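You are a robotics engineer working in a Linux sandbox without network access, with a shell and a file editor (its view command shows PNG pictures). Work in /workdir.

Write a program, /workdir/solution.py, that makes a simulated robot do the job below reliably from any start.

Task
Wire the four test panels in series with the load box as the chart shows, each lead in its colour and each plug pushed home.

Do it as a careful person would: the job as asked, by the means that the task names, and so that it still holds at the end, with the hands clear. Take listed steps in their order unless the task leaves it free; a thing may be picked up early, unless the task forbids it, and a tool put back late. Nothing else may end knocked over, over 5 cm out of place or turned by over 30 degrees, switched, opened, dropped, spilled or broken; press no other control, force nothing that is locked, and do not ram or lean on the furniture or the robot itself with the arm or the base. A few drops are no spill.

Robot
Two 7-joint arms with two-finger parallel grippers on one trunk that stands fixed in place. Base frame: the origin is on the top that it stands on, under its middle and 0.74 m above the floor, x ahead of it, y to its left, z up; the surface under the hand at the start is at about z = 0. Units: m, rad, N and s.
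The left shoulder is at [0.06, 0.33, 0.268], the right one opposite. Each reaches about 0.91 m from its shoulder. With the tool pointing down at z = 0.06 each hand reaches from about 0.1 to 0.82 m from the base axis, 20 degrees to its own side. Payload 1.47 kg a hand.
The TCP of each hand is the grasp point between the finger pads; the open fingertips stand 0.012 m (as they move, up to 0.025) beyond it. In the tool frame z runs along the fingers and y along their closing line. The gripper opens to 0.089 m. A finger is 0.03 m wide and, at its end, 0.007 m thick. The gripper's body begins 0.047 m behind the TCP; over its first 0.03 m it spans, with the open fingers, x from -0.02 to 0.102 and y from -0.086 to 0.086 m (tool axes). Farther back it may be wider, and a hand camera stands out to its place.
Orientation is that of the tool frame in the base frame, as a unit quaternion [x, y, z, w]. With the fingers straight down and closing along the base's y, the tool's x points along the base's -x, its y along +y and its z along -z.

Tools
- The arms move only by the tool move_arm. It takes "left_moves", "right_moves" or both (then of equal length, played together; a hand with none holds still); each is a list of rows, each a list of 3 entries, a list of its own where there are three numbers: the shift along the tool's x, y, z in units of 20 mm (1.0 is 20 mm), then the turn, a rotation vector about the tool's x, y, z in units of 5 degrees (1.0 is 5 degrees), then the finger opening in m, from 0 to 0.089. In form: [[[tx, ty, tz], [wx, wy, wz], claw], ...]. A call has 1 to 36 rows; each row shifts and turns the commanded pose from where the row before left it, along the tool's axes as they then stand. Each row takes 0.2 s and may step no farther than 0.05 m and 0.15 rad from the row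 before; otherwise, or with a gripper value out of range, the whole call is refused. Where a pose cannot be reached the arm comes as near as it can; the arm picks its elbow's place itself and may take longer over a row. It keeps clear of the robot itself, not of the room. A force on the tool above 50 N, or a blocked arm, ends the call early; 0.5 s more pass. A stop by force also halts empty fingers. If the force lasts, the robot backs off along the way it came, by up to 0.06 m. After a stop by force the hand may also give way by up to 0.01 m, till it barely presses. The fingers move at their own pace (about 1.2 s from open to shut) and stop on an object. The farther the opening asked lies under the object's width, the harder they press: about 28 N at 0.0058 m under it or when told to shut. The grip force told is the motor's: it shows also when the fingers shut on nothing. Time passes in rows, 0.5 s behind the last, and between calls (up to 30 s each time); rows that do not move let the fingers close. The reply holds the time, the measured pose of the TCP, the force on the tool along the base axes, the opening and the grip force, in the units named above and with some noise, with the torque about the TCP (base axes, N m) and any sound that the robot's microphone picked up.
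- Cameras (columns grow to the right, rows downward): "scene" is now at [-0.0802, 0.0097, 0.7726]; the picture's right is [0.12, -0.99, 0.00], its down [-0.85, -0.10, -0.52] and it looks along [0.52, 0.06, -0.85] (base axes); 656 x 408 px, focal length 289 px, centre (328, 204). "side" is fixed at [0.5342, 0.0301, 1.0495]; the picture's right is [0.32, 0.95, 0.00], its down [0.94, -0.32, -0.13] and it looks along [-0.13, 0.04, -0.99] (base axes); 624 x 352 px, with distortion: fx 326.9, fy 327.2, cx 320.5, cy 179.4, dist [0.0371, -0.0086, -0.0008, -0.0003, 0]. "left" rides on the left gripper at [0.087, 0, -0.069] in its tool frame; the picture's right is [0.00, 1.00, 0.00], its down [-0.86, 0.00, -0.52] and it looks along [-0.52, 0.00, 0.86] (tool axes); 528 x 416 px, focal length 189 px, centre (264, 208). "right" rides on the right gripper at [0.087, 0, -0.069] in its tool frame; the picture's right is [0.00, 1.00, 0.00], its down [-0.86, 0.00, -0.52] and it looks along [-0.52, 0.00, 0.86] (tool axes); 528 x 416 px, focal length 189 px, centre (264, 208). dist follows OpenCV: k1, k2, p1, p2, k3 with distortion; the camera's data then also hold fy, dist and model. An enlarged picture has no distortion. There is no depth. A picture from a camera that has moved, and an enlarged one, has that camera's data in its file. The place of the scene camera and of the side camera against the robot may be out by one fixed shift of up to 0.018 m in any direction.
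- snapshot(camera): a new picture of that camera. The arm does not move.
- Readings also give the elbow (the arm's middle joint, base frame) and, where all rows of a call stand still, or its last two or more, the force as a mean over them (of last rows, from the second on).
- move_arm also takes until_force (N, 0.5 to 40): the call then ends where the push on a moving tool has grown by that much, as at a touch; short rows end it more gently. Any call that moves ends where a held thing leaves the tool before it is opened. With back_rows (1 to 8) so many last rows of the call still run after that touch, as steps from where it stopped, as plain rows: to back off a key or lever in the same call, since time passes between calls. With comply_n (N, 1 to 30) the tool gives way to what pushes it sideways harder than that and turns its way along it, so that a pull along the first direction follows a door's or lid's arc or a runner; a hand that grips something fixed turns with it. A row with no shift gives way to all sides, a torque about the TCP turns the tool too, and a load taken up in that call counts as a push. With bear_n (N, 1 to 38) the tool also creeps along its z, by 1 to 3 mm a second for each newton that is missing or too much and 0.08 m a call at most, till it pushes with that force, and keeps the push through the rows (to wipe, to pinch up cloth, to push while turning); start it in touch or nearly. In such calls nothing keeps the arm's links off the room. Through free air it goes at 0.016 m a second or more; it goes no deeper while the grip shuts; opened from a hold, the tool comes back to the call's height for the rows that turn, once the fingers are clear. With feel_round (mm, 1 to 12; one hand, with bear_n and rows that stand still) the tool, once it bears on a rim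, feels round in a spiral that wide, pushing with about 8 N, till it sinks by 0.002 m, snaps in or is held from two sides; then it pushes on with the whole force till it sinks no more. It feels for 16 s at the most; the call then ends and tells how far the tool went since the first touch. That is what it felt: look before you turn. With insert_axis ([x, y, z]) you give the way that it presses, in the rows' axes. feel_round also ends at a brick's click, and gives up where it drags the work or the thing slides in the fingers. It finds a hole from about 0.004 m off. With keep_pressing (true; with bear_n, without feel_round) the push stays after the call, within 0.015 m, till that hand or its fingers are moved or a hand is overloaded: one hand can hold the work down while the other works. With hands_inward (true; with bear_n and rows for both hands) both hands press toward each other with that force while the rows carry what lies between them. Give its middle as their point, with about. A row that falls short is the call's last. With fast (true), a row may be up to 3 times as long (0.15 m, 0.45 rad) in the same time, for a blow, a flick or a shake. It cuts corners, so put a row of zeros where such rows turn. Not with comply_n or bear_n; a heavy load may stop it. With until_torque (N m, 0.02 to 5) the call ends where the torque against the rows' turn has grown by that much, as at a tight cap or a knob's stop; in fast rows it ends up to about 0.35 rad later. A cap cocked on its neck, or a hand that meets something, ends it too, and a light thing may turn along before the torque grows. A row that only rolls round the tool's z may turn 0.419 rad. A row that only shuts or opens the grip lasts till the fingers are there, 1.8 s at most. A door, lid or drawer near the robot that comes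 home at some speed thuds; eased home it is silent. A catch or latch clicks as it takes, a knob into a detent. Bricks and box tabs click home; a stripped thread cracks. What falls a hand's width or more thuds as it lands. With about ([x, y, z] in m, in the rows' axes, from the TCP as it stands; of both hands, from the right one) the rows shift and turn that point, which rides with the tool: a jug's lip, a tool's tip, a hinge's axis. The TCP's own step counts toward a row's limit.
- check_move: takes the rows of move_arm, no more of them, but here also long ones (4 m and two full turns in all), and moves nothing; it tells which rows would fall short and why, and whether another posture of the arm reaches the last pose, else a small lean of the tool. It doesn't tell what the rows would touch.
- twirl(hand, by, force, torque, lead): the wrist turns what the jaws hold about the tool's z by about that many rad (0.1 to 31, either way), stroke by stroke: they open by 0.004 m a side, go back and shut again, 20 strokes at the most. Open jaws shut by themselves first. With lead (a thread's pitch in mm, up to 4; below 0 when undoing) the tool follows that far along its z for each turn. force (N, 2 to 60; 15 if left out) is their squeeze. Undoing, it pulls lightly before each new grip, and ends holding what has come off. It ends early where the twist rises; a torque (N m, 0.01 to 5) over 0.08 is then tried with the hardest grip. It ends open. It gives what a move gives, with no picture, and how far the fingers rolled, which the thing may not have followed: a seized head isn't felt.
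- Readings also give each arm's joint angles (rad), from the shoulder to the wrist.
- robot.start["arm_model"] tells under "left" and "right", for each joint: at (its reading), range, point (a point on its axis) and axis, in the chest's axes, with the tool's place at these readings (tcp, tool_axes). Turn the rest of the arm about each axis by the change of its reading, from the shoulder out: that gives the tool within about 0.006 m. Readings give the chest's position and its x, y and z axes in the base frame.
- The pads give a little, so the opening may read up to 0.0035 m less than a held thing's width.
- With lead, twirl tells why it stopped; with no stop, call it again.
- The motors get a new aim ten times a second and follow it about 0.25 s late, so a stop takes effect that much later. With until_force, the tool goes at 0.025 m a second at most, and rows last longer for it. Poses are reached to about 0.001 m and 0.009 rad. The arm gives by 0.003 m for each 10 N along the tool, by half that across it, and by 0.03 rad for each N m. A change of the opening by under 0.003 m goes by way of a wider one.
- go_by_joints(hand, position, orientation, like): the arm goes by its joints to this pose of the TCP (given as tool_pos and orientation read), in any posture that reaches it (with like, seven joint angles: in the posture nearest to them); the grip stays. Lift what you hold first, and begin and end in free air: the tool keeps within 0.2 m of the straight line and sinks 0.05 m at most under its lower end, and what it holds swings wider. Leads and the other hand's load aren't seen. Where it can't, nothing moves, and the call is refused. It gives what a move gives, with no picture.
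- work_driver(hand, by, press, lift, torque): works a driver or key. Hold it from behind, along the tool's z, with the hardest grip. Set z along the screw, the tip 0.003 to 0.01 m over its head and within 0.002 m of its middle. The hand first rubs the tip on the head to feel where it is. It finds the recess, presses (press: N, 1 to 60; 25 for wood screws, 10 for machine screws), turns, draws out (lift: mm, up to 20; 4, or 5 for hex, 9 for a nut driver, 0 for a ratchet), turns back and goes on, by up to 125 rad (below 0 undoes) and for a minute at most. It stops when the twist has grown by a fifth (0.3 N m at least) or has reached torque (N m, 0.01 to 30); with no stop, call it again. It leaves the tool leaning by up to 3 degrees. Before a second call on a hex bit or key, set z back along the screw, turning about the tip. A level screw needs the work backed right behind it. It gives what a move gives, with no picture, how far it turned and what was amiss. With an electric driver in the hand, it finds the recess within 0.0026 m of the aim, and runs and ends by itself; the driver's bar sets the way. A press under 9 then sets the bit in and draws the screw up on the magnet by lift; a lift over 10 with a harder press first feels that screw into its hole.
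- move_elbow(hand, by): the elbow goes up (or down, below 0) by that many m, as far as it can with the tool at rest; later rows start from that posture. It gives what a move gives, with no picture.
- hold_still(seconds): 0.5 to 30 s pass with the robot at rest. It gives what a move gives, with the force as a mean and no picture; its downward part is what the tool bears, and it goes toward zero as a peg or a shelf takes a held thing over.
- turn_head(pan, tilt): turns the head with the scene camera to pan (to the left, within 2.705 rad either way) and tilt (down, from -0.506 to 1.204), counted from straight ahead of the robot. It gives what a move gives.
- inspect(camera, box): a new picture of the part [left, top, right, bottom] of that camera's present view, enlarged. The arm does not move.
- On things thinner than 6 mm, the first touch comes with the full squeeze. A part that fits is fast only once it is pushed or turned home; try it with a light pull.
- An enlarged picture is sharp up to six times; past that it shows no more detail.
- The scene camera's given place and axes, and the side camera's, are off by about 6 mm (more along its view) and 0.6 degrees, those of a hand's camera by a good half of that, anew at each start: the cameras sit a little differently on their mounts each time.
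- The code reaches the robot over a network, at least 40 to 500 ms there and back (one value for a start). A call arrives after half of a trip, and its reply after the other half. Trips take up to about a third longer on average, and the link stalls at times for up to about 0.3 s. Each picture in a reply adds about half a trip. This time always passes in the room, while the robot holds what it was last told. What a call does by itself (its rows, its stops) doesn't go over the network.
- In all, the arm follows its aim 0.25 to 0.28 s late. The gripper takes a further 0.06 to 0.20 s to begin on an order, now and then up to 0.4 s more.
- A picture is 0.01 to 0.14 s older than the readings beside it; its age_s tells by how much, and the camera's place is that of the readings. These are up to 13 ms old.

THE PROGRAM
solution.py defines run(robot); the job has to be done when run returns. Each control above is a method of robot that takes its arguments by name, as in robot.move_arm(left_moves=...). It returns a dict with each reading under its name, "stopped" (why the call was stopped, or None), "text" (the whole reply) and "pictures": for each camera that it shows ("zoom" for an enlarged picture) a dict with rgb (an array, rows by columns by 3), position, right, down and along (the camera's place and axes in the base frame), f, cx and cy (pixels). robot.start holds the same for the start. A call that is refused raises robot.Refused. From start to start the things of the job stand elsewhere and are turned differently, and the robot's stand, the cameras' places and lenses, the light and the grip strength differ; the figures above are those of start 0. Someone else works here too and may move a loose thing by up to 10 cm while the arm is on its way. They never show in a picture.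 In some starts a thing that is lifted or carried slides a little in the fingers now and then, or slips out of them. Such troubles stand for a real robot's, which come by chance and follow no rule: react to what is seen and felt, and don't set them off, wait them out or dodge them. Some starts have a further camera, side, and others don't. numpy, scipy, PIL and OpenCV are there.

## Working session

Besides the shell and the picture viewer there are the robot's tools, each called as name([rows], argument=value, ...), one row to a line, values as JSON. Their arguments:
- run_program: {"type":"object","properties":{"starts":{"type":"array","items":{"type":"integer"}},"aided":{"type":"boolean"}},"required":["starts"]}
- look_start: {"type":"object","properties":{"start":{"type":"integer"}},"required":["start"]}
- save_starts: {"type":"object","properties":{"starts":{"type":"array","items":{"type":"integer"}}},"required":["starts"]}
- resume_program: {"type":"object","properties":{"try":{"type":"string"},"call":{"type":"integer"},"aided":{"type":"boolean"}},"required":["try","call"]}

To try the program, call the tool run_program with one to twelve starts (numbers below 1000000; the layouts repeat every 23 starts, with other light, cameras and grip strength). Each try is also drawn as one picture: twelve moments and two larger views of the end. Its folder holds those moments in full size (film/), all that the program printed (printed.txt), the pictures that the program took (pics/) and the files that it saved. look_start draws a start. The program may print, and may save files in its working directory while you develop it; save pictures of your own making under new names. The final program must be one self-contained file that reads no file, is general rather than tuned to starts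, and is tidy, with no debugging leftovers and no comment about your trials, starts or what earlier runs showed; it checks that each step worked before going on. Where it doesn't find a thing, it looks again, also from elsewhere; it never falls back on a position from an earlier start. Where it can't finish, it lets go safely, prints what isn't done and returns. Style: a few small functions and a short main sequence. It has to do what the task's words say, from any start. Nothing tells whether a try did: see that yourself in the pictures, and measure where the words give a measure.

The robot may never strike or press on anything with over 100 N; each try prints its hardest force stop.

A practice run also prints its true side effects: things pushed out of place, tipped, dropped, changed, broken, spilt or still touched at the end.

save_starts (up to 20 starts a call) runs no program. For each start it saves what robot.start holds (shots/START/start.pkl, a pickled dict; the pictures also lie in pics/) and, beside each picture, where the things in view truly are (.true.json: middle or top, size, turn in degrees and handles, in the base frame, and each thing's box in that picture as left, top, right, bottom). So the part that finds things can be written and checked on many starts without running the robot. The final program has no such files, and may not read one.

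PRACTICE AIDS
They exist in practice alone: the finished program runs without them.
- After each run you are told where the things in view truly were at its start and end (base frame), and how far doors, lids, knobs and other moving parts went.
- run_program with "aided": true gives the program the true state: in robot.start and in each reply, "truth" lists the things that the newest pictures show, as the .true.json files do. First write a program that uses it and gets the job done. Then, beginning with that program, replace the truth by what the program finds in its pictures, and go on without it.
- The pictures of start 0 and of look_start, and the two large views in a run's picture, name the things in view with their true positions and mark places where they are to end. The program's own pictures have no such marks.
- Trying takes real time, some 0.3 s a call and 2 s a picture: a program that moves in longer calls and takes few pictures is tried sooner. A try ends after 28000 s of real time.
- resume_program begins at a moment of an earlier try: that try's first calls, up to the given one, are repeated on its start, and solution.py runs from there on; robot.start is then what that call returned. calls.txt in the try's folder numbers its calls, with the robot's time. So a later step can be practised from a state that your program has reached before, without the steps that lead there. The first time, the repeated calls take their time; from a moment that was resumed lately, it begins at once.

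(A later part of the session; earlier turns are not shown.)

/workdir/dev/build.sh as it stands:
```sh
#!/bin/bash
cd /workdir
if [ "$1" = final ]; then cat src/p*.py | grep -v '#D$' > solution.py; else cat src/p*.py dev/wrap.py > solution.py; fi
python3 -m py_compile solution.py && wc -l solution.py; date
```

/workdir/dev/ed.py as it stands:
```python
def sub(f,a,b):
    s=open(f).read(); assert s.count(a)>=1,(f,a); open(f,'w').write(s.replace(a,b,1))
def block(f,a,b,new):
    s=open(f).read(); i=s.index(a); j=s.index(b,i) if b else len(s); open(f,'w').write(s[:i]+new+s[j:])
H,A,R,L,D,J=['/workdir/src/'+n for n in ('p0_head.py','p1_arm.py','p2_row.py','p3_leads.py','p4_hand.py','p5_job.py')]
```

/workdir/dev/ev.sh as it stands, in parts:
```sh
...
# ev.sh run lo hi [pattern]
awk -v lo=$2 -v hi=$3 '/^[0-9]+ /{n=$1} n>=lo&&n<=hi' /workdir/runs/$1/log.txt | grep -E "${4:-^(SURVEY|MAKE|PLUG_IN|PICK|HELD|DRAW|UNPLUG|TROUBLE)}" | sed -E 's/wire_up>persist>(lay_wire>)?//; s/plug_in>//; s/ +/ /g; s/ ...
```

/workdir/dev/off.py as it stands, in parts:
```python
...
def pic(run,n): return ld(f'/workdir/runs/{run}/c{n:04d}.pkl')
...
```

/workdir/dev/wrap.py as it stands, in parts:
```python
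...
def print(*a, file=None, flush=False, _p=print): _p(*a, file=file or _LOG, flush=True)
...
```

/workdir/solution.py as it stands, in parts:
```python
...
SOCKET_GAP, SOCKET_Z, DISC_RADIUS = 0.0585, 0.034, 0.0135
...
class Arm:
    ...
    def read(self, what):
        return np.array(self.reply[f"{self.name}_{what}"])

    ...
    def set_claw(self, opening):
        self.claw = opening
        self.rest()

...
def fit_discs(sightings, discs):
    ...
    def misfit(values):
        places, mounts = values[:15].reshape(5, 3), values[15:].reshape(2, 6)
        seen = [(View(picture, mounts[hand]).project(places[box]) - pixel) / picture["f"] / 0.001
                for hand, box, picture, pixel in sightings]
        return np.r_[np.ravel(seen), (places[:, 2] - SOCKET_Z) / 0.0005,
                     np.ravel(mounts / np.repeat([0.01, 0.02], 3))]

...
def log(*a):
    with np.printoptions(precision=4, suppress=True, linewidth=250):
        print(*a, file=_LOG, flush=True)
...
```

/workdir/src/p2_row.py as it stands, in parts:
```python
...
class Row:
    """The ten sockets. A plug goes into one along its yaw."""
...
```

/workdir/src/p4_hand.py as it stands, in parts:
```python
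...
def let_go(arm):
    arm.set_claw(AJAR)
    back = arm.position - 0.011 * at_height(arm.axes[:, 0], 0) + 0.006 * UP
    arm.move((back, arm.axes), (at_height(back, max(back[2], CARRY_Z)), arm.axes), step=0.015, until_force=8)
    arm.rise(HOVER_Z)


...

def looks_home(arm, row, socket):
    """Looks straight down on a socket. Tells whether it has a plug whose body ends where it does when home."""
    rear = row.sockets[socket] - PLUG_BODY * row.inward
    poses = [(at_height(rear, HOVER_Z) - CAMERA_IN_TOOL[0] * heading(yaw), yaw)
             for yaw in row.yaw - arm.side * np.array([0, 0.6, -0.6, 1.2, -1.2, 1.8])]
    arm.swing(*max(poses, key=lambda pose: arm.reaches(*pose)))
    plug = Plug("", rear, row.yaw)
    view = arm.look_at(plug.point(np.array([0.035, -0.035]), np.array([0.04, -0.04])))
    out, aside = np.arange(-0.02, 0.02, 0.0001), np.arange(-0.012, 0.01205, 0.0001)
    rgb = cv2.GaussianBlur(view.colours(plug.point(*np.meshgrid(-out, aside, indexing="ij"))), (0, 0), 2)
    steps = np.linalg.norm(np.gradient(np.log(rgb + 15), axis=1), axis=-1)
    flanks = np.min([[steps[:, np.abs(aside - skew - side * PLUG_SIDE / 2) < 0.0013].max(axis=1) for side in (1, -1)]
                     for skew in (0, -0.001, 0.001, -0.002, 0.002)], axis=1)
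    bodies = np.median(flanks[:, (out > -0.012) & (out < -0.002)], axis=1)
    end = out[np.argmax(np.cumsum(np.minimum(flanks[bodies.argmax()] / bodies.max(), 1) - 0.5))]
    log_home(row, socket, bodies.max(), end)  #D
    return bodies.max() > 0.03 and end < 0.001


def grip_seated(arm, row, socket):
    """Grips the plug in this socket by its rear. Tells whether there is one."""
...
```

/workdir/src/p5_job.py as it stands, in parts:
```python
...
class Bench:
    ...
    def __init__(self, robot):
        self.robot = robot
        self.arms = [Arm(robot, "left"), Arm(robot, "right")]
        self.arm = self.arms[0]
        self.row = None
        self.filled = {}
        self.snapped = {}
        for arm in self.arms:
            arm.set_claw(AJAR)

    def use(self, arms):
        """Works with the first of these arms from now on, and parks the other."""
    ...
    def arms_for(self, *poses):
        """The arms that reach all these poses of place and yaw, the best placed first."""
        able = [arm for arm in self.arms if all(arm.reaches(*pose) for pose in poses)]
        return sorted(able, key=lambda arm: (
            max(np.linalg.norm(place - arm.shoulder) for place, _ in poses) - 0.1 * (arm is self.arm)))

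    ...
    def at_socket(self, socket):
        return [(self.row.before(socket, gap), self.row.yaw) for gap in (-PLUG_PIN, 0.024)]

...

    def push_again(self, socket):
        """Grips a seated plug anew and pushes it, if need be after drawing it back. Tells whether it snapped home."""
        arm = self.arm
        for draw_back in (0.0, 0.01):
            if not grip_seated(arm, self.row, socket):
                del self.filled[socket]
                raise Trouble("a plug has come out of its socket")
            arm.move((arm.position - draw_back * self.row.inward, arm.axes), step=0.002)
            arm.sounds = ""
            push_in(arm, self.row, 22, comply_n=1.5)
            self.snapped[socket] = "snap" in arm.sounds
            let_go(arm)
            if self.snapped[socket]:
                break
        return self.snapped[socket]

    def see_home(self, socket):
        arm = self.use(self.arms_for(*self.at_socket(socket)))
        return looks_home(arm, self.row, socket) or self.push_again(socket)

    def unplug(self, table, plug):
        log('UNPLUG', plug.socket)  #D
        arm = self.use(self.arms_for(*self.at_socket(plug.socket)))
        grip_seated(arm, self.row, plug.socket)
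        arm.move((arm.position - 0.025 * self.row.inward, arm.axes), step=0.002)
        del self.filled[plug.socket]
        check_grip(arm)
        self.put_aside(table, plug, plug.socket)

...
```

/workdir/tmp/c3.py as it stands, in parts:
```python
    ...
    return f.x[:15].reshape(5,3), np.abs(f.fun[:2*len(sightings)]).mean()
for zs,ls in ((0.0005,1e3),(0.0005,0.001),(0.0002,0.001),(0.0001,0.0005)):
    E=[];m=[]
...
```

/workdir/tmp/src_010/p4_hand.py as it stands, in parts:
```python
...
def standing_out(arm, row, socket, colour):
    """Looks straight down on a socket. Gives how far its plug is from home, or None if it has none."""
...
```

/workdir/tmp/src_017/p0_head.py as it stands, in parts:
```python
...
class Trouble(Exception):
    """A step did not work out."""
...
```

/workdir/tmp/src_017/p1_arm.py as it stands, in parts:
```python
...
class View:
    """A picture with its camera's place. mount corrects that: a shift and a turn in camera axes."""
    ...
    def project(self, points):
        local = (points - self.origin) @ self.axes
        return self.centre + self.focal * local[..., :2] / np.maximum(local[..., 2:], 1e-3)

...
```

```bash
cd /workdir && python3 - <<'E'
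exec(open('/workdir/dev/ed.py').read())
sub(R,'''        return np.r_[np.ravel(seen), (places[:, 2] - SOCKET_Z) / 0.0005,
''','''        return np.r_[np.ravel(seen), (places[:, 2] - SOCKET_Z) / 0.0002, np.ravel(np.diff(places, 2, axis=0)) / 0.001,
''')
E
cat > dev/inject.py <<'E'
_S = dict(ins=0, once=set())
def _once(k):
    if k in _S['once']: return False
    _S['once'].add(k); log('TROUBLE INJECT', k); return True
_insert, _held, _push, _home = insert_plug, held_pin, push_in, looks_home
def insert_plug(arm, *a):
    _S['ins'] += 1
    if _S['ins'] in (1, 9) and _once(('drop', _S['ins'])): arm.set_claw(0.03); arm.set_claw(0.0)
    return _insert(arm, *a)
def held_pin(*a):
    pin, pitch = _held(*a)
    if _S['ins'] == 4 and _once('pitch+'): pitch += 0.2
    if _S['ins'] == 6 and _once('pitch-'): pitch -= 0.22
    return pin, pitch
def push_in(arm, row, force, **o):
    if _S['ins'] == 3 and force == 18 and _once('nopush'): return
    if _S['ins'] == 6 and force == 22 and (_once('weak1') or _once('weak2')): return
    _push(arm, row, force, **o)
def looks_home(arm, row, s):
    return _home(arm, row, s) and not (s in (0, 6, 9) and _once(('look', s)))
E
dev/build.sh; cat dev/inject.py >> solution.py
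```

```text
1153 solution.py
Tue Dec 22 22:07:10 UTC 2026
```

run_program(starts=[129,131,132,125], aided=true)

```text
start 129: the program ran to its end; ended at 1397 s after 746 calls; force stops 0; side effects: none; picture: runs/020_start129/film.png
truly, at the start (base frame, m): red lead middle [0.247, 0.315, 0.003]; red plug middle [0.376, 0.295, 0.007], turned -126.0 degrees; red plug middle [0.305, 0.198, 0.007], turned -127.0 degrees; blue lead middle [0.295, 0.164, 0.003]; blue plug middle [0.384, 0.229, 0.007], turned -73.0 degrees; blue plug middle [0.419, 0.114, 0.007], turned -73.0 degrees; blue lead middle [0.277, -0.125, 0.004]; blue plug middle [0.377, -0.042, 0.007], turned -77.0 degrees; blue plug middle [0.403, -0.159, 0.007], turned -77.0 degrees; blue lead middle [0.298, -0.177, 0.003]; blue plug middle [0.415, -0.119, 0.007], turned -90.0 degrees; blue plug middle [0.414, -0.239, 0.007], turned -90.0 degrees; black lead middle [0.267, -0.371, 0.003]; black plug middle [0.362, -0.281, 0.007], turned -73.0 degrees; black plug middle [0.396, -0.396, 0.007], turned -73.0 degrees
truly, at the end (base frame, m): red lead middle [0.36, 0.163, 0.019]; red plug middle [0.456, 0.297, 0.034], turned -90.0 degrees; red plug middle [0.456, 0.027, 0.034], turned -90.0 degrees; blue lead middle [0.35, 0.218, 0.014]; blue plug middle [0.456, 0.239, 0.034], turned -90.0 degrees; blue plug middle [0.456, 0.162, 0.034], turned -90.0 degrees; blue lead middle [0.349, -0.001, 0.015]; blue plug middle [0.456, 0.104, 0.034], turned -90.0 degrees; blue plug middle [0.456, -0.108, 0.034], turned -90.0 degrees; blue lead middle [0.345, -0.195, 0.016]; blue plug middle [0.456, -0.166, 0.034], turned -90.0 degrees; blue plug middle [0.456, -0.243, 0.034],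 turned -90.0 degrees; black lead middle [0.359, -0.165, 0.021]; black plug middle [0.456, -0.031, 0.034], turned -90.0 degrees; black plug middle [0.456, -0.301, 0.034], turned -90.0 degrees

start 131: the program ran to its end; ended at 1182 s after 627 calls; force stops 0; side effects: none; picture: runs/020_start131/film.png
truly, at the start (base frame, m): red lead middle [0.303, 0.415, 0.003]; red plug middle [0.432, 0.434, 0.007], turned -109.0 degrees; red plug middle [0.394, 0.321, 0.007], turned -109.0 degrees; blue lead middle [0.289, 0.165, 0.003]; blue plug middle [0.42, 0.161, 0.007], turned -119.0 degrees; blue plug middle [0.361, 0.056, 0.007], turned -119.0 degrees; blue lead middle [0.253, 0.033, 0.004]; blue plug middle [0.361, 0.108, 0.007], turned -82.0 degrees; blue plug middle [0.375, -0.013, 0.007], turned -83.0 degrees; blue lead middle [0.219, -0.12, 0.003]; blue plug middle [0.332, -0.054, 0.007], turned -87.0 degrees; blue plug middle [0.338, -0.174, 0.007], turned -87.0 degrees; black lead middle [0.311, -0.318, 0.003]; black plug middle [0.418, -0.244, 0.007], turned -83.0 degrees; black plug middle [0.434, -0.363, 0.007], turned -83.0 degrees
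truly, at the end (base frame, m): red lead middle [0.362, 0.202, 0.018]; red plug middle [0.456, 0.347, 0.034], turned -90.0 degrees; red plug middle [0.456, 0.077, 0.034], turned -91.0 degrees; blue lead middle [0.352, 0.222, 0.016]; blue plug middle [0.456, 0.289, 0.034], turned -90.0 degrees; blue plug middle [0.456, 0.212, 0.034], turned -90.0 degrees; blue lead middle [0.353, 0.062, 0.015]; blue plug middle [0.456, 0.154, 0.034], turned -90.0 degrees; blue plug middle [0.456, -0.058, 0.034], turned -90.0 degrees; blue lead middle [0.341, -0.152, 0.015]; blue plug middle [0.456, -0.116, 0.034], turned -90.0 degrees; blue plug middle [0.456, -0.193, 0.034], turned -90.0 degrees; black lead middle [0.359, -0.116, 0.021]; black plug middle [0.456, 0.019, 0.034], turned -90.0 degrees; black plug middle [0.456, -0.251, 0.034], turned -90.0 degrees

start 132: the program ran to its end; ended at 1356 s after 712 calls; force stops 0; side effects: none; picture: runs/020_start132/film.png
truly, at the start (base frame, m): red lead middle [0.238, 0.077, 0.003]; red plug middle [0.327, 0.166, 0.007], turned -80.0 degrees; red plug middle [0.37, 0.052, 0.007], turned -71.0 degrees; blue lead middle [0.19, 0.043, 0.004]; blue plug middle [0.289, 0.112, 0.007], turned -86.0 degrees; blue plug middle [0.32, 0.009, 0.007], turned -81.0 degrees; blue lead middle [0.193, -0.108, 0.003]; blue plug middle [0.311, -0.052, 0.007], turned -92.0 degrees; blue plug middle [0.307, -0.171, 0.007], turned -92.0 degrees; blue lead middle [0.141, -0.188, 0.004]; blue plug middle [0.247, -0.108, 0.007], turned -80.0 degrees; blue plug middle [0.265, -0.228, 0.007], turned -80.0 degrees; black lead middle [0.192, -0.451, 0.003]; black plug middle [0.294, -0.37, 0.007], turned -79.0 degrees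; black plug middle [0.317, -0.487, 0.007], turned -79.0 degrees
truly, at the end (base frame, m): red lead middle [0.309, 0.061, 0.019]; red plug middle [0.406, 0.197, 0.034], turned -90.0 degrees; red plug middle [0.406, -0.073, 0.034], turned -90.0 degrees; blue lead middle [0.291, 0.102, 0.016]; blue plug middle [0.406, 0.139, 0.034], turned -90.0 degrees; blue plug middle [0.406, 0.062, 0.034], turned -90.0 degrees; blue lead middle [0.299, -0.102, 0.015]; blue plug middle [0.406, 0.004, 0.034], turned -90.0 degrees; blue plug middle [0.406, -0.208, 0.034], turned -90.0 degrees; blue lead middle [0.293, -0.31, 0.014]; blue plug middle [0.406, -0.266, 0.034], turned -90.0 degrees; blue plug middle [0.406, -0.343, 0.034], turned -90.0 degrees; black lead middle [0.309, -0.266, 0.02]; black plug middle [0.406, -0.131, 0.034], turned -89.0 degrees; black plug middle [0.406, -0.401, 0.034], turned -90.0 degrees

start 125: the program ran to its end; ended at 1364 s after 704 calls; force stops 0; side effects: none; picture: runs/020_start125/film.png
truly, at the start (base frame, m): red lead middle [0.217, 0.466, 0.003]; red plug middle [0.338, 0.516, 0.007], turned -95.0 degrees; red plug middle [0.327, 0.396, 0.007], turned -95.0 degrees; blue lead middle [0.133, 0.186, 0.003]; blue plug middle [0.249, 0.248, 0.007], turned -89.0 degrees; blue plug middle [0.251, 0.128, 0.007], turned -89.0 degrees; blue lead middle [0.245, 0.125, 0.005]; blue plug middle [0.375, 0.156, 0.007], turned -110.0 degrees; blue plug middle [0.334, 0.044, 0.007], turned -110.0 degrees; blue lead middle [0.177, -0.041, 0.003]; blue plug middle [0.247, 0.07, 0.007], turned -60.0 degrees; blue plug middle [0.308, -0.034, 0.007], turned -60.0 degrees; black lead middle [0.241, -0.207, 0.003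]; black plug middle [0.331, -0.113, 0.007], turned -71.0 degrees; black plug middle [0.37, -0.226, 0.007], turned -71.0 degrees
truly, at the end (base frame, m): red lead middle [0.31, 0.258, 0.017]; red plug middle [0.406, 0.397, 0.034], turned -90.0 degrees; red plug middle [0.406, 0.127, 0.034], turned -90.0 degrees; blue lead middle [0.303, 0.284, 0.02]; blue plug middle [0.406, 0.339, 0.034], turned -90.0 degrees; blue plug middle [0.406, 0.262, 0.034], turned -90.0 degrees; blue lead middle [0.309, 0.121, 0.017]; blue plug middle [0.406, 0.204, 0.034], turned -90.0 degrees; blue plug middle [0.406, -0.008, 0.034], turned -90.0 degrees; blue lead middle [0.291, -0.1, 0.015]; blue plug middle [0.406, -0.066, 0.034], turned -90.0 degrees; blue plug middle [0.406, -0.143, 0.034], turned -90.0 degrees; black lead middle [0.309, -0.065, 0.021]; black plug middle [0.406, 0.069, 0.034], turned -90.0 degrees; black plug middle [0.406, -0.201, 0.034], turned -90.0 degrees
```

```bash
cd /workdir; python3 dev/sum.py 020; grep -h "push_again>push_in" runs/020_*/log.txt | sed -E 's/wire_up>persist>//; s/ ey.*\}//' | cut -c1-170; grep -h -E "^(Not done|All five)" runs/020_*/log.txt
```

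```text
125 OK calls 704 real 2470 cpu 331 F21 ey0.43 out (-0.5, 0.5) MAKE WAY [36, 49]; INJECT ('drop', 1) [93]; no plug sits squarely between the finger [96, 261, 335]; INJECT nopush [137]; REPUSH [146, 178, 463, 473, 529]+3; INJECT pitch+ [166]; INJECT pitch- [221]; INJECT weak1 [235]; INJECT weak2 [243]; UNPLUG 6 [255, 479]; DRAW OUT [267]; INJECT ('drop', 9) [332]; INJECT ('look', 6) [457]; INJECT ('look', 0) [523]; UNPLUG 0 [546]; INJECT ('look', 9) [594]; UNPLUG 9 [618]
129 OK calls 746 real 2449 cpu 315 F24 ey0.42 out (-1.3, 1.1) MAKE WAY [32, 47]; INJECT ('drop', 1) [77]; no plug sits squarely between the finger [80, 302]; INJECT nopush [123]; INJECT pitch+ [144]; REPUSH [162, 428, 438, 498, 508]+4; INJECT pitch- [206]; a lead got caught or slipped out while i [235]; INJECT ('drop', 9) [299]; DRAW OUT [308]; INJECT ('look', 6) [419]; UNPLUG 6 [444]; INJECT ('look', 9) [522]; UNPLUG 9 [545]; INJECT ('look', 0) [616]; UNPLUG 0 [643]
131 OK calls 627 real 2235 cpu 268 F23 ey0.53 out (-1.4, 1.0) INJECT ('drop', 1) [49]; no plug sits squarely between the finger [52, 264]; INJECT nopush [95]; INJECT pitch+ [123]; REPUSH [138, 389, 398, 454, 465]+2; INJECT pitch- [182]; INJECT ('drop', 9) [261]; DRAW OUT [270]; INJECT ('look', 6) [380]; UNPLUG 6 [404]; INJECT ('look', 0) [447]; UNPLUG 0 [473]; INJECT ('look', 9) [521]; UNPLUG 9 [544]
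132 OK calls 712 real 2358 cpu 279 F23 ey0.54 out (-1.4, 0.8) MAKE WAY [32, 53, 75]; INJECT ('drop', 1) [99]; no plug sits squarely between the finger [102, 270, 350]; INJECT nopush [146]; INJECT pitch+ [175]; INJECT pitch- [231]; INJECT weak1 [247]; INJECT weak2 [256]; UNPLUG 3 [262]; DRAW OUT [276]; INJECT ('drop', 9) [347]; INJECT ('look', 6) [479]; REPUSH [487, 498, 517, 529, 609]+1; INJECT ('look', 0) [510]; UNPLUG 0 [539]; INJECT ('look', 9) [602]; UNPLUG 9 [626]
146 lay_wire>plug_in>push_again>push_in>push_in>rest L t=302.4 [0.3988, 0.3388, 0.053] yaw 0.2 F [-20.3, 1.0, 3.0] w 0.0129 ['heard: snap']
178 lay_wire>plug_in>push_again>push_in>push_in>rest R t=365.2 [0.4007, -0.1431, 0.054] yaw 0.5 F [-21.0, 0.8, 3.6] w 0.0129 ['heard: snap']
463 check_wire>see_home>push_again>push_in>push_in>rest L t=954.9 [0.3956, -0.0078, 0.0532] yaw -0.4 F [-20.8, -0.2, 2.1] w 0.0131 
473 check_wire>see_home>push_again>push_in>push_in>rest L t=969.2 [0.3935, -0.0078, 0.0522] yaw -0.7 F [-18.2, -1.3, 1.4] w 0.0125 
529 check_wire>see_home>push_again>push_in>push_in>rest L t=1076.7 [0.3946, 0.3968, 0.0525] yaw 0.2 F [-21.0, -0.2, 3.3] w 0.0129 
538 check_wire>see_home>push_again>push_in>push_in>rest L t=1090.3 [0.3943, 0.3969, 0.0526] yaw 0.5 F [-20.6, -0.4, 3.8] w 0.0126 
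602 check_wire>see_home>push_again>push_in>push_in>rest R t=1195.1 [0.3954, -0.201, 0.0532] yaw 0.3 F [-20.3, 2.0, 2.8] w 0.0127 
612 check_wire>see_home>push_again>push_in>push_in>rest R t=1209.2 [0.3929, -0.2013, 0.0517] yaw 0.6 F [-20.3, 0.6, 3.6] w 0.0129 
162 lay_wire>plug_in>push_again>push_in>push_in>rest R t=315.3 [0.45, -0.1659, 0.055] yaw 0.5 F [-20.5, 0.9, 2.9] w 0.013 ['heard: snap']
428 check_wire>see_home>push_again>push_in>push_in>rest R t=852.2 [0.4435, -0.1078, 0.0543] yaw 0.4 F [-21.6, 0.8, 2.1] w 0.0133 
438 check_wire>see_home>push_again>push_in>push_in>rest R t=867.0 [0.4434, -0.1077, 0.052] yaw 0.2 F [-21.1, 0.3, 4.3] w 0.0128 
498 check_wire>see_home>push_again>push_in>push_in>rest L t=979.1 [0.4443, 0.2972, 0.0533] yaw -0.2 F [-23.6, -0.3, 2.5] w 0.0126 
508 check_wire>see_home>push_again>push_in>push_in>rest L t=993.8 [0.4453, 0.2975, 0.0534] yaw -0.2 F [-22.0, -0.4, 3.2] w 0.0128 ['heard: snap']
529 check_wire>see_home>push_again>push_in>push_in>rest R t=1022.6 [0.4437, -0.301, 0.0539] yaw -0.1 F [-20.3, 0.2, 1.9] w 0.0128 
539 check_wire>see_home>push_again>push_in>push_in>rest R t=1037.1 [0.4424, -0.3005, 0.053] yaw 0.1 F [-21.2, 1.0, 4.0] w 0.0128 
623 check_wire>see_home>push_again>push_in>push_in>rest L t=1190.1 [0.4438, 0.2973, 0.0534] yaw -0.2 F [-23.4, -0.5, 4.7] w 0.0129 
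635 check_wire>see_home>push_again>push_in>push_in>rest L t=1206.0 [0.4427, 0.2972, 0.0529] yaw 0.0 F [-19.7, 0.4, 2.4] w 0.0128 
138 lay_wire>plug_in>push_again>push_in>push_in>rest R t=263.3 [0.4496, -0.1929, 0.0537] yaw 0.3 F [-21.0, -0.8, 4.4] w 0.013 ['heard: snap']
389 check_wire>see_home>push_again>push_in>push_in>rest L t=758.0 [0.4428, -0.0581, 0.0533] yaw -0.3 F [-21.5, 0.5, 1.6] w 0.0129 
398 check_wire>see_home>push_again>push_in>push_in>rest L t=771.8 [0.4417, -0.0583, 0.0523] yaw -0.3 F [-18.0, 0.9, 0.7] w 0.0129 
454 check_wire>see_home>push_again>push_in>push_in>rest L t=878.2 [0.4445, 0.3469, 0.054] yaw 0.5 F [-21.1, -0.1, 3.6] w 0.0128 
465 check_wire>see_home>push_again>push_in>push_in>rest L t=893.6 [0.4424, 0.347, 0.0521] yaw -0.1 F [-20.2, -0.6, 3.3] w 0.0125 
528 check_wire>see_home>push_again>push_in>push_in>rest R t=1004.2 [0.4417, -0.2508, 0.0532] yaw 0.2 F [-21.3, -0.4, 1.1] w 0.013 
538 check_wire>see_home>push_again>push_in>push_in>rest R t=1018.9 [0.4429, -0.2508, 0.0534] yaw 0.1 F [-20.5, 0.5, 3.0] w 0.0129 
487 check_wire>see_home>push_again>push_in>push_in>rest R t=977.7 [0.3947, -0.2078, 0.0541] yaw -0.0 F [-22.0, 1.3, 2.4] w 0.0132 
498 check_wire>see_home>push_again>push_in>push_in>rest R t=994.6 [0.3941, -0.2083, 0.0525] yaw 0.7 F [-18.5, 0.8, 1.4] w 0.0126 ['heard: snap']
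517 check_wire>see_home>push_again>push_in>push_in>rest R t=1026.5 [0.3923, 0.1973, 0.0525] yaw 0.2 F [-20.5, -0.3, 1.0] w 0.0129 
529 check_wire>see_home>push_again>push_in>push_in>rest R t=1043.3 [0.3903, 0.1972, 0.053] yaw 0.3 F [-19.1, -2.1, 0.7] w 0.0127 
609 check_wire>see_home>push_again>push_in>push_in>rest R t=1179.8 [0.3933, -0.4011, 0.0517] yaw 0.2 F [-21.7, 0.2, 3.4] w 0.0126 
620 check_wire>see_home>push_again>push_in>push_in>rest R t=1195.9 [0.3956, -0.4007, 0.0547] yaw 0.1 F [-21.4, 0.0, 2.9] w 0.0129 
All five leads are in and every plug is home.
All five leads are in and every plug is home.
All five leads are in and every plug is home.
All five leads are in and every plug is home.
```

```bash
cd /workdir && grep -h -E "push_again>move|unplug>move" runs/020_start13*/log.txt | sed -E 's/wire_up>persist>//; s/ ey \S+//' | cut -c1-150; grep -h "^HOME" runs/020_*/log.txt | awk '{ if ($7>0.6 || $7<-1.0) print }' | head -20; grep -h "^HELD" runs/020_*/log.txt | python3 -c "
import sys,re,numpy as np
E=[]
for l in sys.stdin:
    a,b=[np.array(x.split(),float) for x in re.findall(r'\[(.*?)\]',l)]; E.append(a-b)
print(np.percentile(E,[0,5,50,95,100],axis=0).round(1))"; grep -h "touch depth" runs/020_*/log.txt | awk '{n++; if($3<3) k++; if ($3<0) j++} END{print n,k,j}';  grep -h "touch depth" runs/017_*/log.txt | awk '{n++; if($3<3) k++; if ($3<0) j++} END{print n,k,j}'
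```

```text
137 lay_wire>plug_in>push_again>move R t=261.1 [0.4415, -0.1932, 0.0524] yaw 0.1 F [-0.5, 2.2, 0.2] w 0.013  
388 check_wire>see_home>push_again>move L t=755.8 [0.4414, -0.0581, 0.053] yaw 0.0 F [-0.5, 1.1, 0.9] w 0.0129  
397 check_wire>see_home>push_again>move L t=769.7 [0.4321, -0.0583, 0.0517] yaw 0.5 F [2.9, 0.6, 0.4] w 0.0129  
409 check_wire>lay_wire>unplug>move L t=795.7 [0.4169, -0.0583, 0.0547] yaw -0.3 F [0.3, -0.6, -0.8] w 0.0129  ['heard: pop']
453 check_wire>see_home>push_again>move L t=876.0 [0.4426, 0.3471, 0.054] yaw -0.1 F [-0.6, -1.3, 0.0] w 0.0128  
464 check_wire>see_home>push_again>move L t=891.4 [0.4328, 0.3467, 0.0527] yaw 0.0 F [3.4, 0.3, -0.3] w 0.0125  
478 check_wire>lay_wire>unplug>move L t=916.0 [0.4192, 0.3472, 0.0544] yaw 0.1 F [-0.5, 0.1, -0.4] w 0.0128  ['heard: pop']
527 check_wire>see_home>push_again>move R t=1002.0 [0.4399, -0.2513, 0.0538] yaw 0.2 F [-1.2, 2.6, -0.1] w 0.013  
537 check_wire>see_home>push_again>move R t=1016.7 [0.4322, -0.2509, 0.0535] yaw -0.3 F [1.2, -0.1, 1.7] w 0.0129  
550 check_wire>lay_wire>unplug>move R t=1041.8 [0.418, -0.2521, 0.0521] yaw -0.2 F [0.4, -0.9, 0.3] w 0.0125  ['heard: pop']
247 lay_wire>plug_in>push_again>move R t=504.7 [0.3912, 0.0044, 0.0529] yaw -0.1 F [0.0, -2.1, 0.3] w 0.013  
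256 lay_wire>plug_in>push_again>move R t=517.7 [0.3815, 0.0012, 0.053] yaw 0.3 F [0.4, 0.0, 0.7] w 0.0129  
270 lay_wire>unplug>move R t=545.5 [0.3674, 0.0031, 0.0521] yaw 0.3 F [-0.7, -0.1, -0.2] w 0.0001  
486 check_wire>see_home>push_again>move R t=975.5 [0.3929, -0.2076, 0.0539] yaw -0.2 F [0.0, 0.2, -1.0] w 0.0132  
497 check_wire>see_home>push_again>move R t=992.4 [0.3815, -0.2084, 0.053] yaw 0.6 F [-0.5, 1.6, -1.4] w 0.0126  ['heard: pop']
516 check_wire>see_home>push_again>move R t=1024.3 [0.391, 0.1967, 0.0524] yaw 0.7 F [-0.6, 0.9, -0.5] w 0.0129  
528 check_wire>see_home>push_again>move R t=1041.0 [0.3862, 0.1962, 0.0531] yaw 0.6 F [7.7, 6.4, -0.4] w 0.0127  
549 check_wire>lay_wire>unplug>move R t=1078.5 [0.3668, 0.196, 0.0536] yaw 0.1 F [0.0, -1.0, -0.6] w 0.0128  ['heard: pop']
608 check_wire>see_home>push_again>move R t=1177.6 [0.3922, -0.4011, 0.0519] yaw 0.3 F [-0.7, 0.5, 0.1] w 0.0126  
619 check_wire>see_home>push_again>move R t=1193.7 [0.3862, -0.401, 0.0546] yaw 0.5 F [2.1, 2.3, 0.1] w 0.0129  
632 check_wire>lay_wire>unplug>move R t=1217.9 [0.3688, -0.4011, 0.0522] yaw -0.2 F [0.1, 0.6, -1.0] w 0.0127  ['heard: pop']
HOME 492 0 body 0.101 out 1.1 red [-12.8  -0.4  -0.1] 89
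HOME 522 9 body 0.163 out -1.2 black [-11.9   0.2   0.2] 90
HOME 583 9 body 0.160 out -1.3 black [-11.9   0.2   0.2] 90
HOME 589 1 body 0.085 out 0.9 blue [-12.7   0.1  -0.1] 90
HOME 605 3 body 0.080 out 0.7 blue [-12.5   0.1  -0.1] 90
HOME 697 9 body 0.177 out -1.2 black [-11.9   0.2   0.2] 90
HOME 703 1 body 0.086 out 0.7 blue [-12.7   0.1  -0.1] 90
HOME 713 8 body 0.102 out -1.1 blue [-12.   -0.3   0.2] 90
HOME 741 9 body 0.163 out -1.2 black [-11.9   0.2   0.2] 90
HOME 370 7 body 0.097 out -1.1 blue [-11.9   0.6   0.1] 90
HOME 510 0 body 0.120 out 0.8 red [-12.6  -0.7  -0. ] 90
HOME 521 9 body 0.173 out -1.1 black [-11.6   0.7   0. ] 90
HOME 582 9 body 0.181 out -1.4 black [-11.6   0.7   0. ] 90
HOME 588 1 body 0.077 out 1.0 blue [-12.5  -0.2  -0. ] 90
HOME 622 9 body 0.171 out -1.2 black [-11.6   0.7   0. ] 90
HOME 510 0 body 0.116 out -1.1 red [-11.   -0.2  -0. ] 90
HOME 593 0 body 0.112 out -1.3 red [-11.   -0.2  -0. ] 90
HOME 602 9 body 0.168 out 0.8 black [-13.1  -0.    0. ] 89
HOME 698 0 body 0.109 out -1.4 red [-11.   -0.2  -0. ] 90
[[-1.1 -0.8 -2.8]
 [-0.7 -0.4 -1.6]
 [ 0.9  0.  -0.2]
 [ 2.   0.5  0.6]
 [ 2.6  0.6  1.2]]
58 22 1
110 45 
```

```bash
cd /workdir && python3 - <<'E'
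exec(open('/workdir/dev/ed.py').read())
s=open(J).read()
a=s.index("    def push_again"); b=s.index("    def unplug")
s=s[:a]+'''    def push_again(self, socket):
        """Grips a seated plug anew and pushes it home, giving way sideways so that it does not jam."""
        if not grip_seated(self.arm, self.row, socket):
            del self.filled[socket]
            raise Trouble("a plug has come out of its socket")
        self.arm.sounds = ""
        push_in(self.arm, self.row, 22, comply_n=1.5)
        self.home[socket] |= "snap" in self.arm.sounds
        let_go(self.arm)

    def see_home(self, socket):
        """Pushes the plug in this socket again if it seems to stand out at all. Tells whether it is home."""
        arm = self.use(self.arms_for(*self.at_socket(socket)))
        if standing_out(arm, self.row, socket) > 0.001:
            self.push_again(socket)
            self.home[socket] = standing_out(arm, self.row, socket) < 0.0025
        return self.home[socket]

'''+s[b:]
s=s.replace("self.snapped","self.home")
open(J,'w').write(s)
sub(D,'''def looks_home(arm, row, socket):
    """Looks straight down on a socket. Tells whether it has a plug whose body ends where it does when home."""''','''def standing_out(arm, row, socket):
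    """Looks straight down on a socket. Gives how far its plug is from home, or infinity if none shows."""''')
sub(D,"return bodies.max() > 0.03 and end < 0.001","return end if bodies.max() > 0.04 else np.inf")
E
cat > tmp/c4.py <<'E'
exec(open('/workdir/tmp/c3.py').read().split("for zs,ls in")[0])
log_home=lambda *a:None
for zs,ls in ((0.0005,0.001),(0.0002,0.001),(0.001,0.001)):
    O=[]
    for r,row,s in S:
        def misfit(values):
            places, mounts = values[:15].reshape(5, 3), values[15:].reshape(2, 6)
            seen = [(View(picture, mounts[hand]).project(places[box]) - pixel) / picture["f"] / 0.001 for hand, box, picture, pixel in s]
            return np.r_[np.ravel(seen), (places[:, 2] - SOCKET_Z) / zs, np.ravel(np.diff(places, 2, axis=0)) / ls, np.ravel(mounts / np.repeat([0.01, 0.02], 3))]
        x=least_squares(misfit, np.r_[np.ravel(row.sockets[::2]), np.zeros(12)], loss="soft_l1", x_scale=0.001).x
        rw=Row(x[:15].reshape(5,3)); M=dict(left=x[15:21],right=x[21:])
        for l in [l for l in open(f'/workdir/runs/{r}/log.txt') if l.startswith('HOME')][-10:]:
            P=pic(r,int(l.split()[1]))
            arm=types.SimpleNamespace(side=1,reaches=lambda *a:True,swing=lambda *a:None,look_at=lambda p:View(P,M[P['kw']['camera']]))
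            O.append(standing_out(arm,rw,int(l.split()[2]))*1000)
    print(zs,np.percentile(O,[0,1,5,25,50,75,95,99]))
E
python3 tmp/c4.py
```

```text
0.0005 [-1.2  -0.9  -0.7  -0.4  -0.15  0.1   0.4   0.6 ]
0.0002 [-1.1 -1.  -0.7 -0.4 -0.1  0.1  0.4  0.6]
0.001 [-1.3   -0.931 -0.7   -0.4   -0.2    0.1    0.4    0.6  ]
```

```bash
cd /workdir && for r in 017_start129 020_start129 016_start132 020_start132 020_start131; do echo $r; grep "^cal" runs/$r/log.txt | tail -1 | tr -s ' ' | cut -c1-330; grep "^HOME" runs/$r/log.txt | tail -10 | sort -k3n | awk '{printf "%s ", $7}'; echo; done
```

```text
017_start129
cal 32 0.8474680273127889 2.372470110275951 [ 0.4685 0.4684 0.4683 0.4686 0.4684 0.2976 0.1626 0.0278 -0.1077 -0.243 0.0345 0.0343 0.034 0.0335 0.0336] MOUNT [[-0.00179, 0.00127, -0.00169, -0.00237, -0.00394, 0.00073], [0.00095, 0.00057, -0.00654, -0.00594, -0.00847, -0.00078]]
0.3 -0.0 0.1 -0.0 -0.2 -0.6 -0.1 0.6 -0.8 -1.0 
020_start129
cal 31 0.000587688980788948 0 [ 0.4688 0.4686 0.4683 0.4683 0.468 0.2974 0.1624 0.0277 -0.1075 -0.2427 0.0341 0.0341 0.034 0.0339 0.0338] MOUNT [[-0.00223, 0.00173, -0.00142, -0.0007, -0.00144, 0.00192], [0.00058, 0.00048, -0.00628, -0.00598, -0.00695, 0.00039]]
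0.6 0.7 0.6 0.4 -0.0 -0.7 -0.6 -0.4 -1.1 -1.2 
016_start132
cal 28 0.6574514186002762 1.7772205840774504 [ 0.4176 0.4178 0.4183 0.4186 0.419 0.1979 0.0623 -0.0726 -0.208 -0.3432 0.034 0.0344 0.034 0.0341 0.034 ] MOUNT [[-0.00031, 0.00101, -0.00061, -0.00288, 0.00212, -0.00277], [0.00311, -0.00079, 0.001, 0.00339, 0.00292, -0.0026]]
-0.8 -1.0 -0.7 -0.5 -0.3 -0.3 0.2 -0.0 0.3 0.6 
020_start132
cal 28 0.0005925083923338964 0 [ 0.417 0.4175 0.4179 0.4184 0.4189 0.1972 0.0621 -0.0726 -0.2076 -0.3425 0.034 0.0341 0.034 0.034 0.034 ] MOUNT [[-0.00024, 0.00077, 0.0004, -0.00265, 0.00175, -0.00408], [0.00299, -0.00082, 0.00174, 0.00375, 0.00324, -0.00331]]
-1.4 -0.9 -0.7 -0.5 -0.5 -0.1 -0.0 0.5 0.6 0.5 
020_start131
cal 28 0.0007864320633945518 0 [ 0.4686 0.4682 0.4679 0.468 0.4677 0.3477 0.2128 0.0776 -0.0581 -0.1932 0.034 0.0341 0.034 0.0339 0.034 ] MOUNT [[0.00376, -0.00023, 0.00311, 0.00601, -0.00136, -0.00108], [-0.00112, -0.00237, 0.001, -0.00301, -0.00243, 0.00444]]
0.5 1.0 0.2 0.2 -0.3 -0.4 -0.1 -0.7 -0.9 -1.2 
```

```bash
cd /workdir && dev/build.sh final && awk 'length>120{print FILENAME":"FNR": "length": "$0}' solution.py; python3 -m pyflakes solution.py 2>&1 | head; python3 - <<'E'
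import ast,re,collections
s=open('/workdir/solution.py').read(); t=ast.parse(s)
names=[n.name for n in ast.walk(t) if isinstance(n,(ast.FunctionDef,ast.ClassDef))]+re.findall(r'\b[A-Z_]{3,}\b',s)
print([n for n in set(names) if len(re.findall(r'\b'+n+r'\b',s))<2])
for f in ast.walk(t):
    if isinstance(f,ast.FunctionDef):
        st={n.id for n in ast.walk(f) if isinstance(n,ast.Name) and isinstance(n.ctx,ast.Store)}|{a.arg for a in f.args.args}
        ld={n.id for n in ast.walk(f) if isinstance(n,ast.Name) and isinstance(n.ctx,ast.Load)}
        if st-ld-{'_','self'}: print(f.name,st-ld)
        if f.end_lineno-f.lineno>24: print('long',f.name,f.end_lineno-f.lineno)
E
grep -n "#" solution.py; tail -5 solution.py
```

```text
1046 solution.py
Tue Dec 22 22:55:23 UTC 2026
solution.py:396: 121:         return (np.abs(offsets @ heading(self.yaw)) < along) & (np.abs(offsets @ heading(self.yaw + np.pi / 2)) < across)
solution.py:582: 123:     rims = np.min([across_pin[:220, np.abs(aside - middle) < 0.0007].mean(axis=1) for middle in (0.0034, -0.0034)], axis=0)
solution.py:811: 122:                 and not hand.covers(self.row.sockets[list(self.filled)] - PLUG_BODY * self.row.inward, 0.027, 0.042).any()
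solution.py:829: 122:                     and all(self.room_for_hand(table, stop, plug.yaw) and arm.reaches(stop, plug.yaw) for stop in stops)):
solution.py:846: 123:                     + min(0.3 - slack - np.linalg.norm(spot - mate), 0) + 0.2 * min(side * (place - mate) @ row.left, 0.06)
solution.py:879: 121:                 holds.append((rank + table.sample(clutter, grip.point(*patch((-18, 18), (-17, 17)))).sum(), index, grip))
python3.13: No module named pyflakes
['CHAIN_APPROX_NONE', 'run', 'RETR_EXTERNAL', 'BORDER_CONSTANT', 'BORDER_REPLICATE', 'FINGER_HALF_WIDTH', 'FINGER_THICKNESS']
long trace_cable 37
12:# The row of boxes and the wall to its left, in m. The ten sockets are numbered from the left.
17:# The chart, the inner loops first.
20:# A plug, in m. Its place is the middle of its square body.
24:# The robot, in m.
58:# ---------------------------------------------------------------- arms and cameras
190:        # Close to its shoulder the arm cannot fold any further and throws its elbow outward.
231:# ---------------------------------------------------------------- the boxes
377:# ---------------------------------------------------------------- the leads
562:# ---------------------------------------------------------------- handling a plug
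727:# ---------------------------------------------------------------- the job
        print(f"Not done: the {colour} lead between sockets {first + 1} and {second + 1} from the left.")
    if not undone:
        print("All five leads are in and every plug is home.")
```

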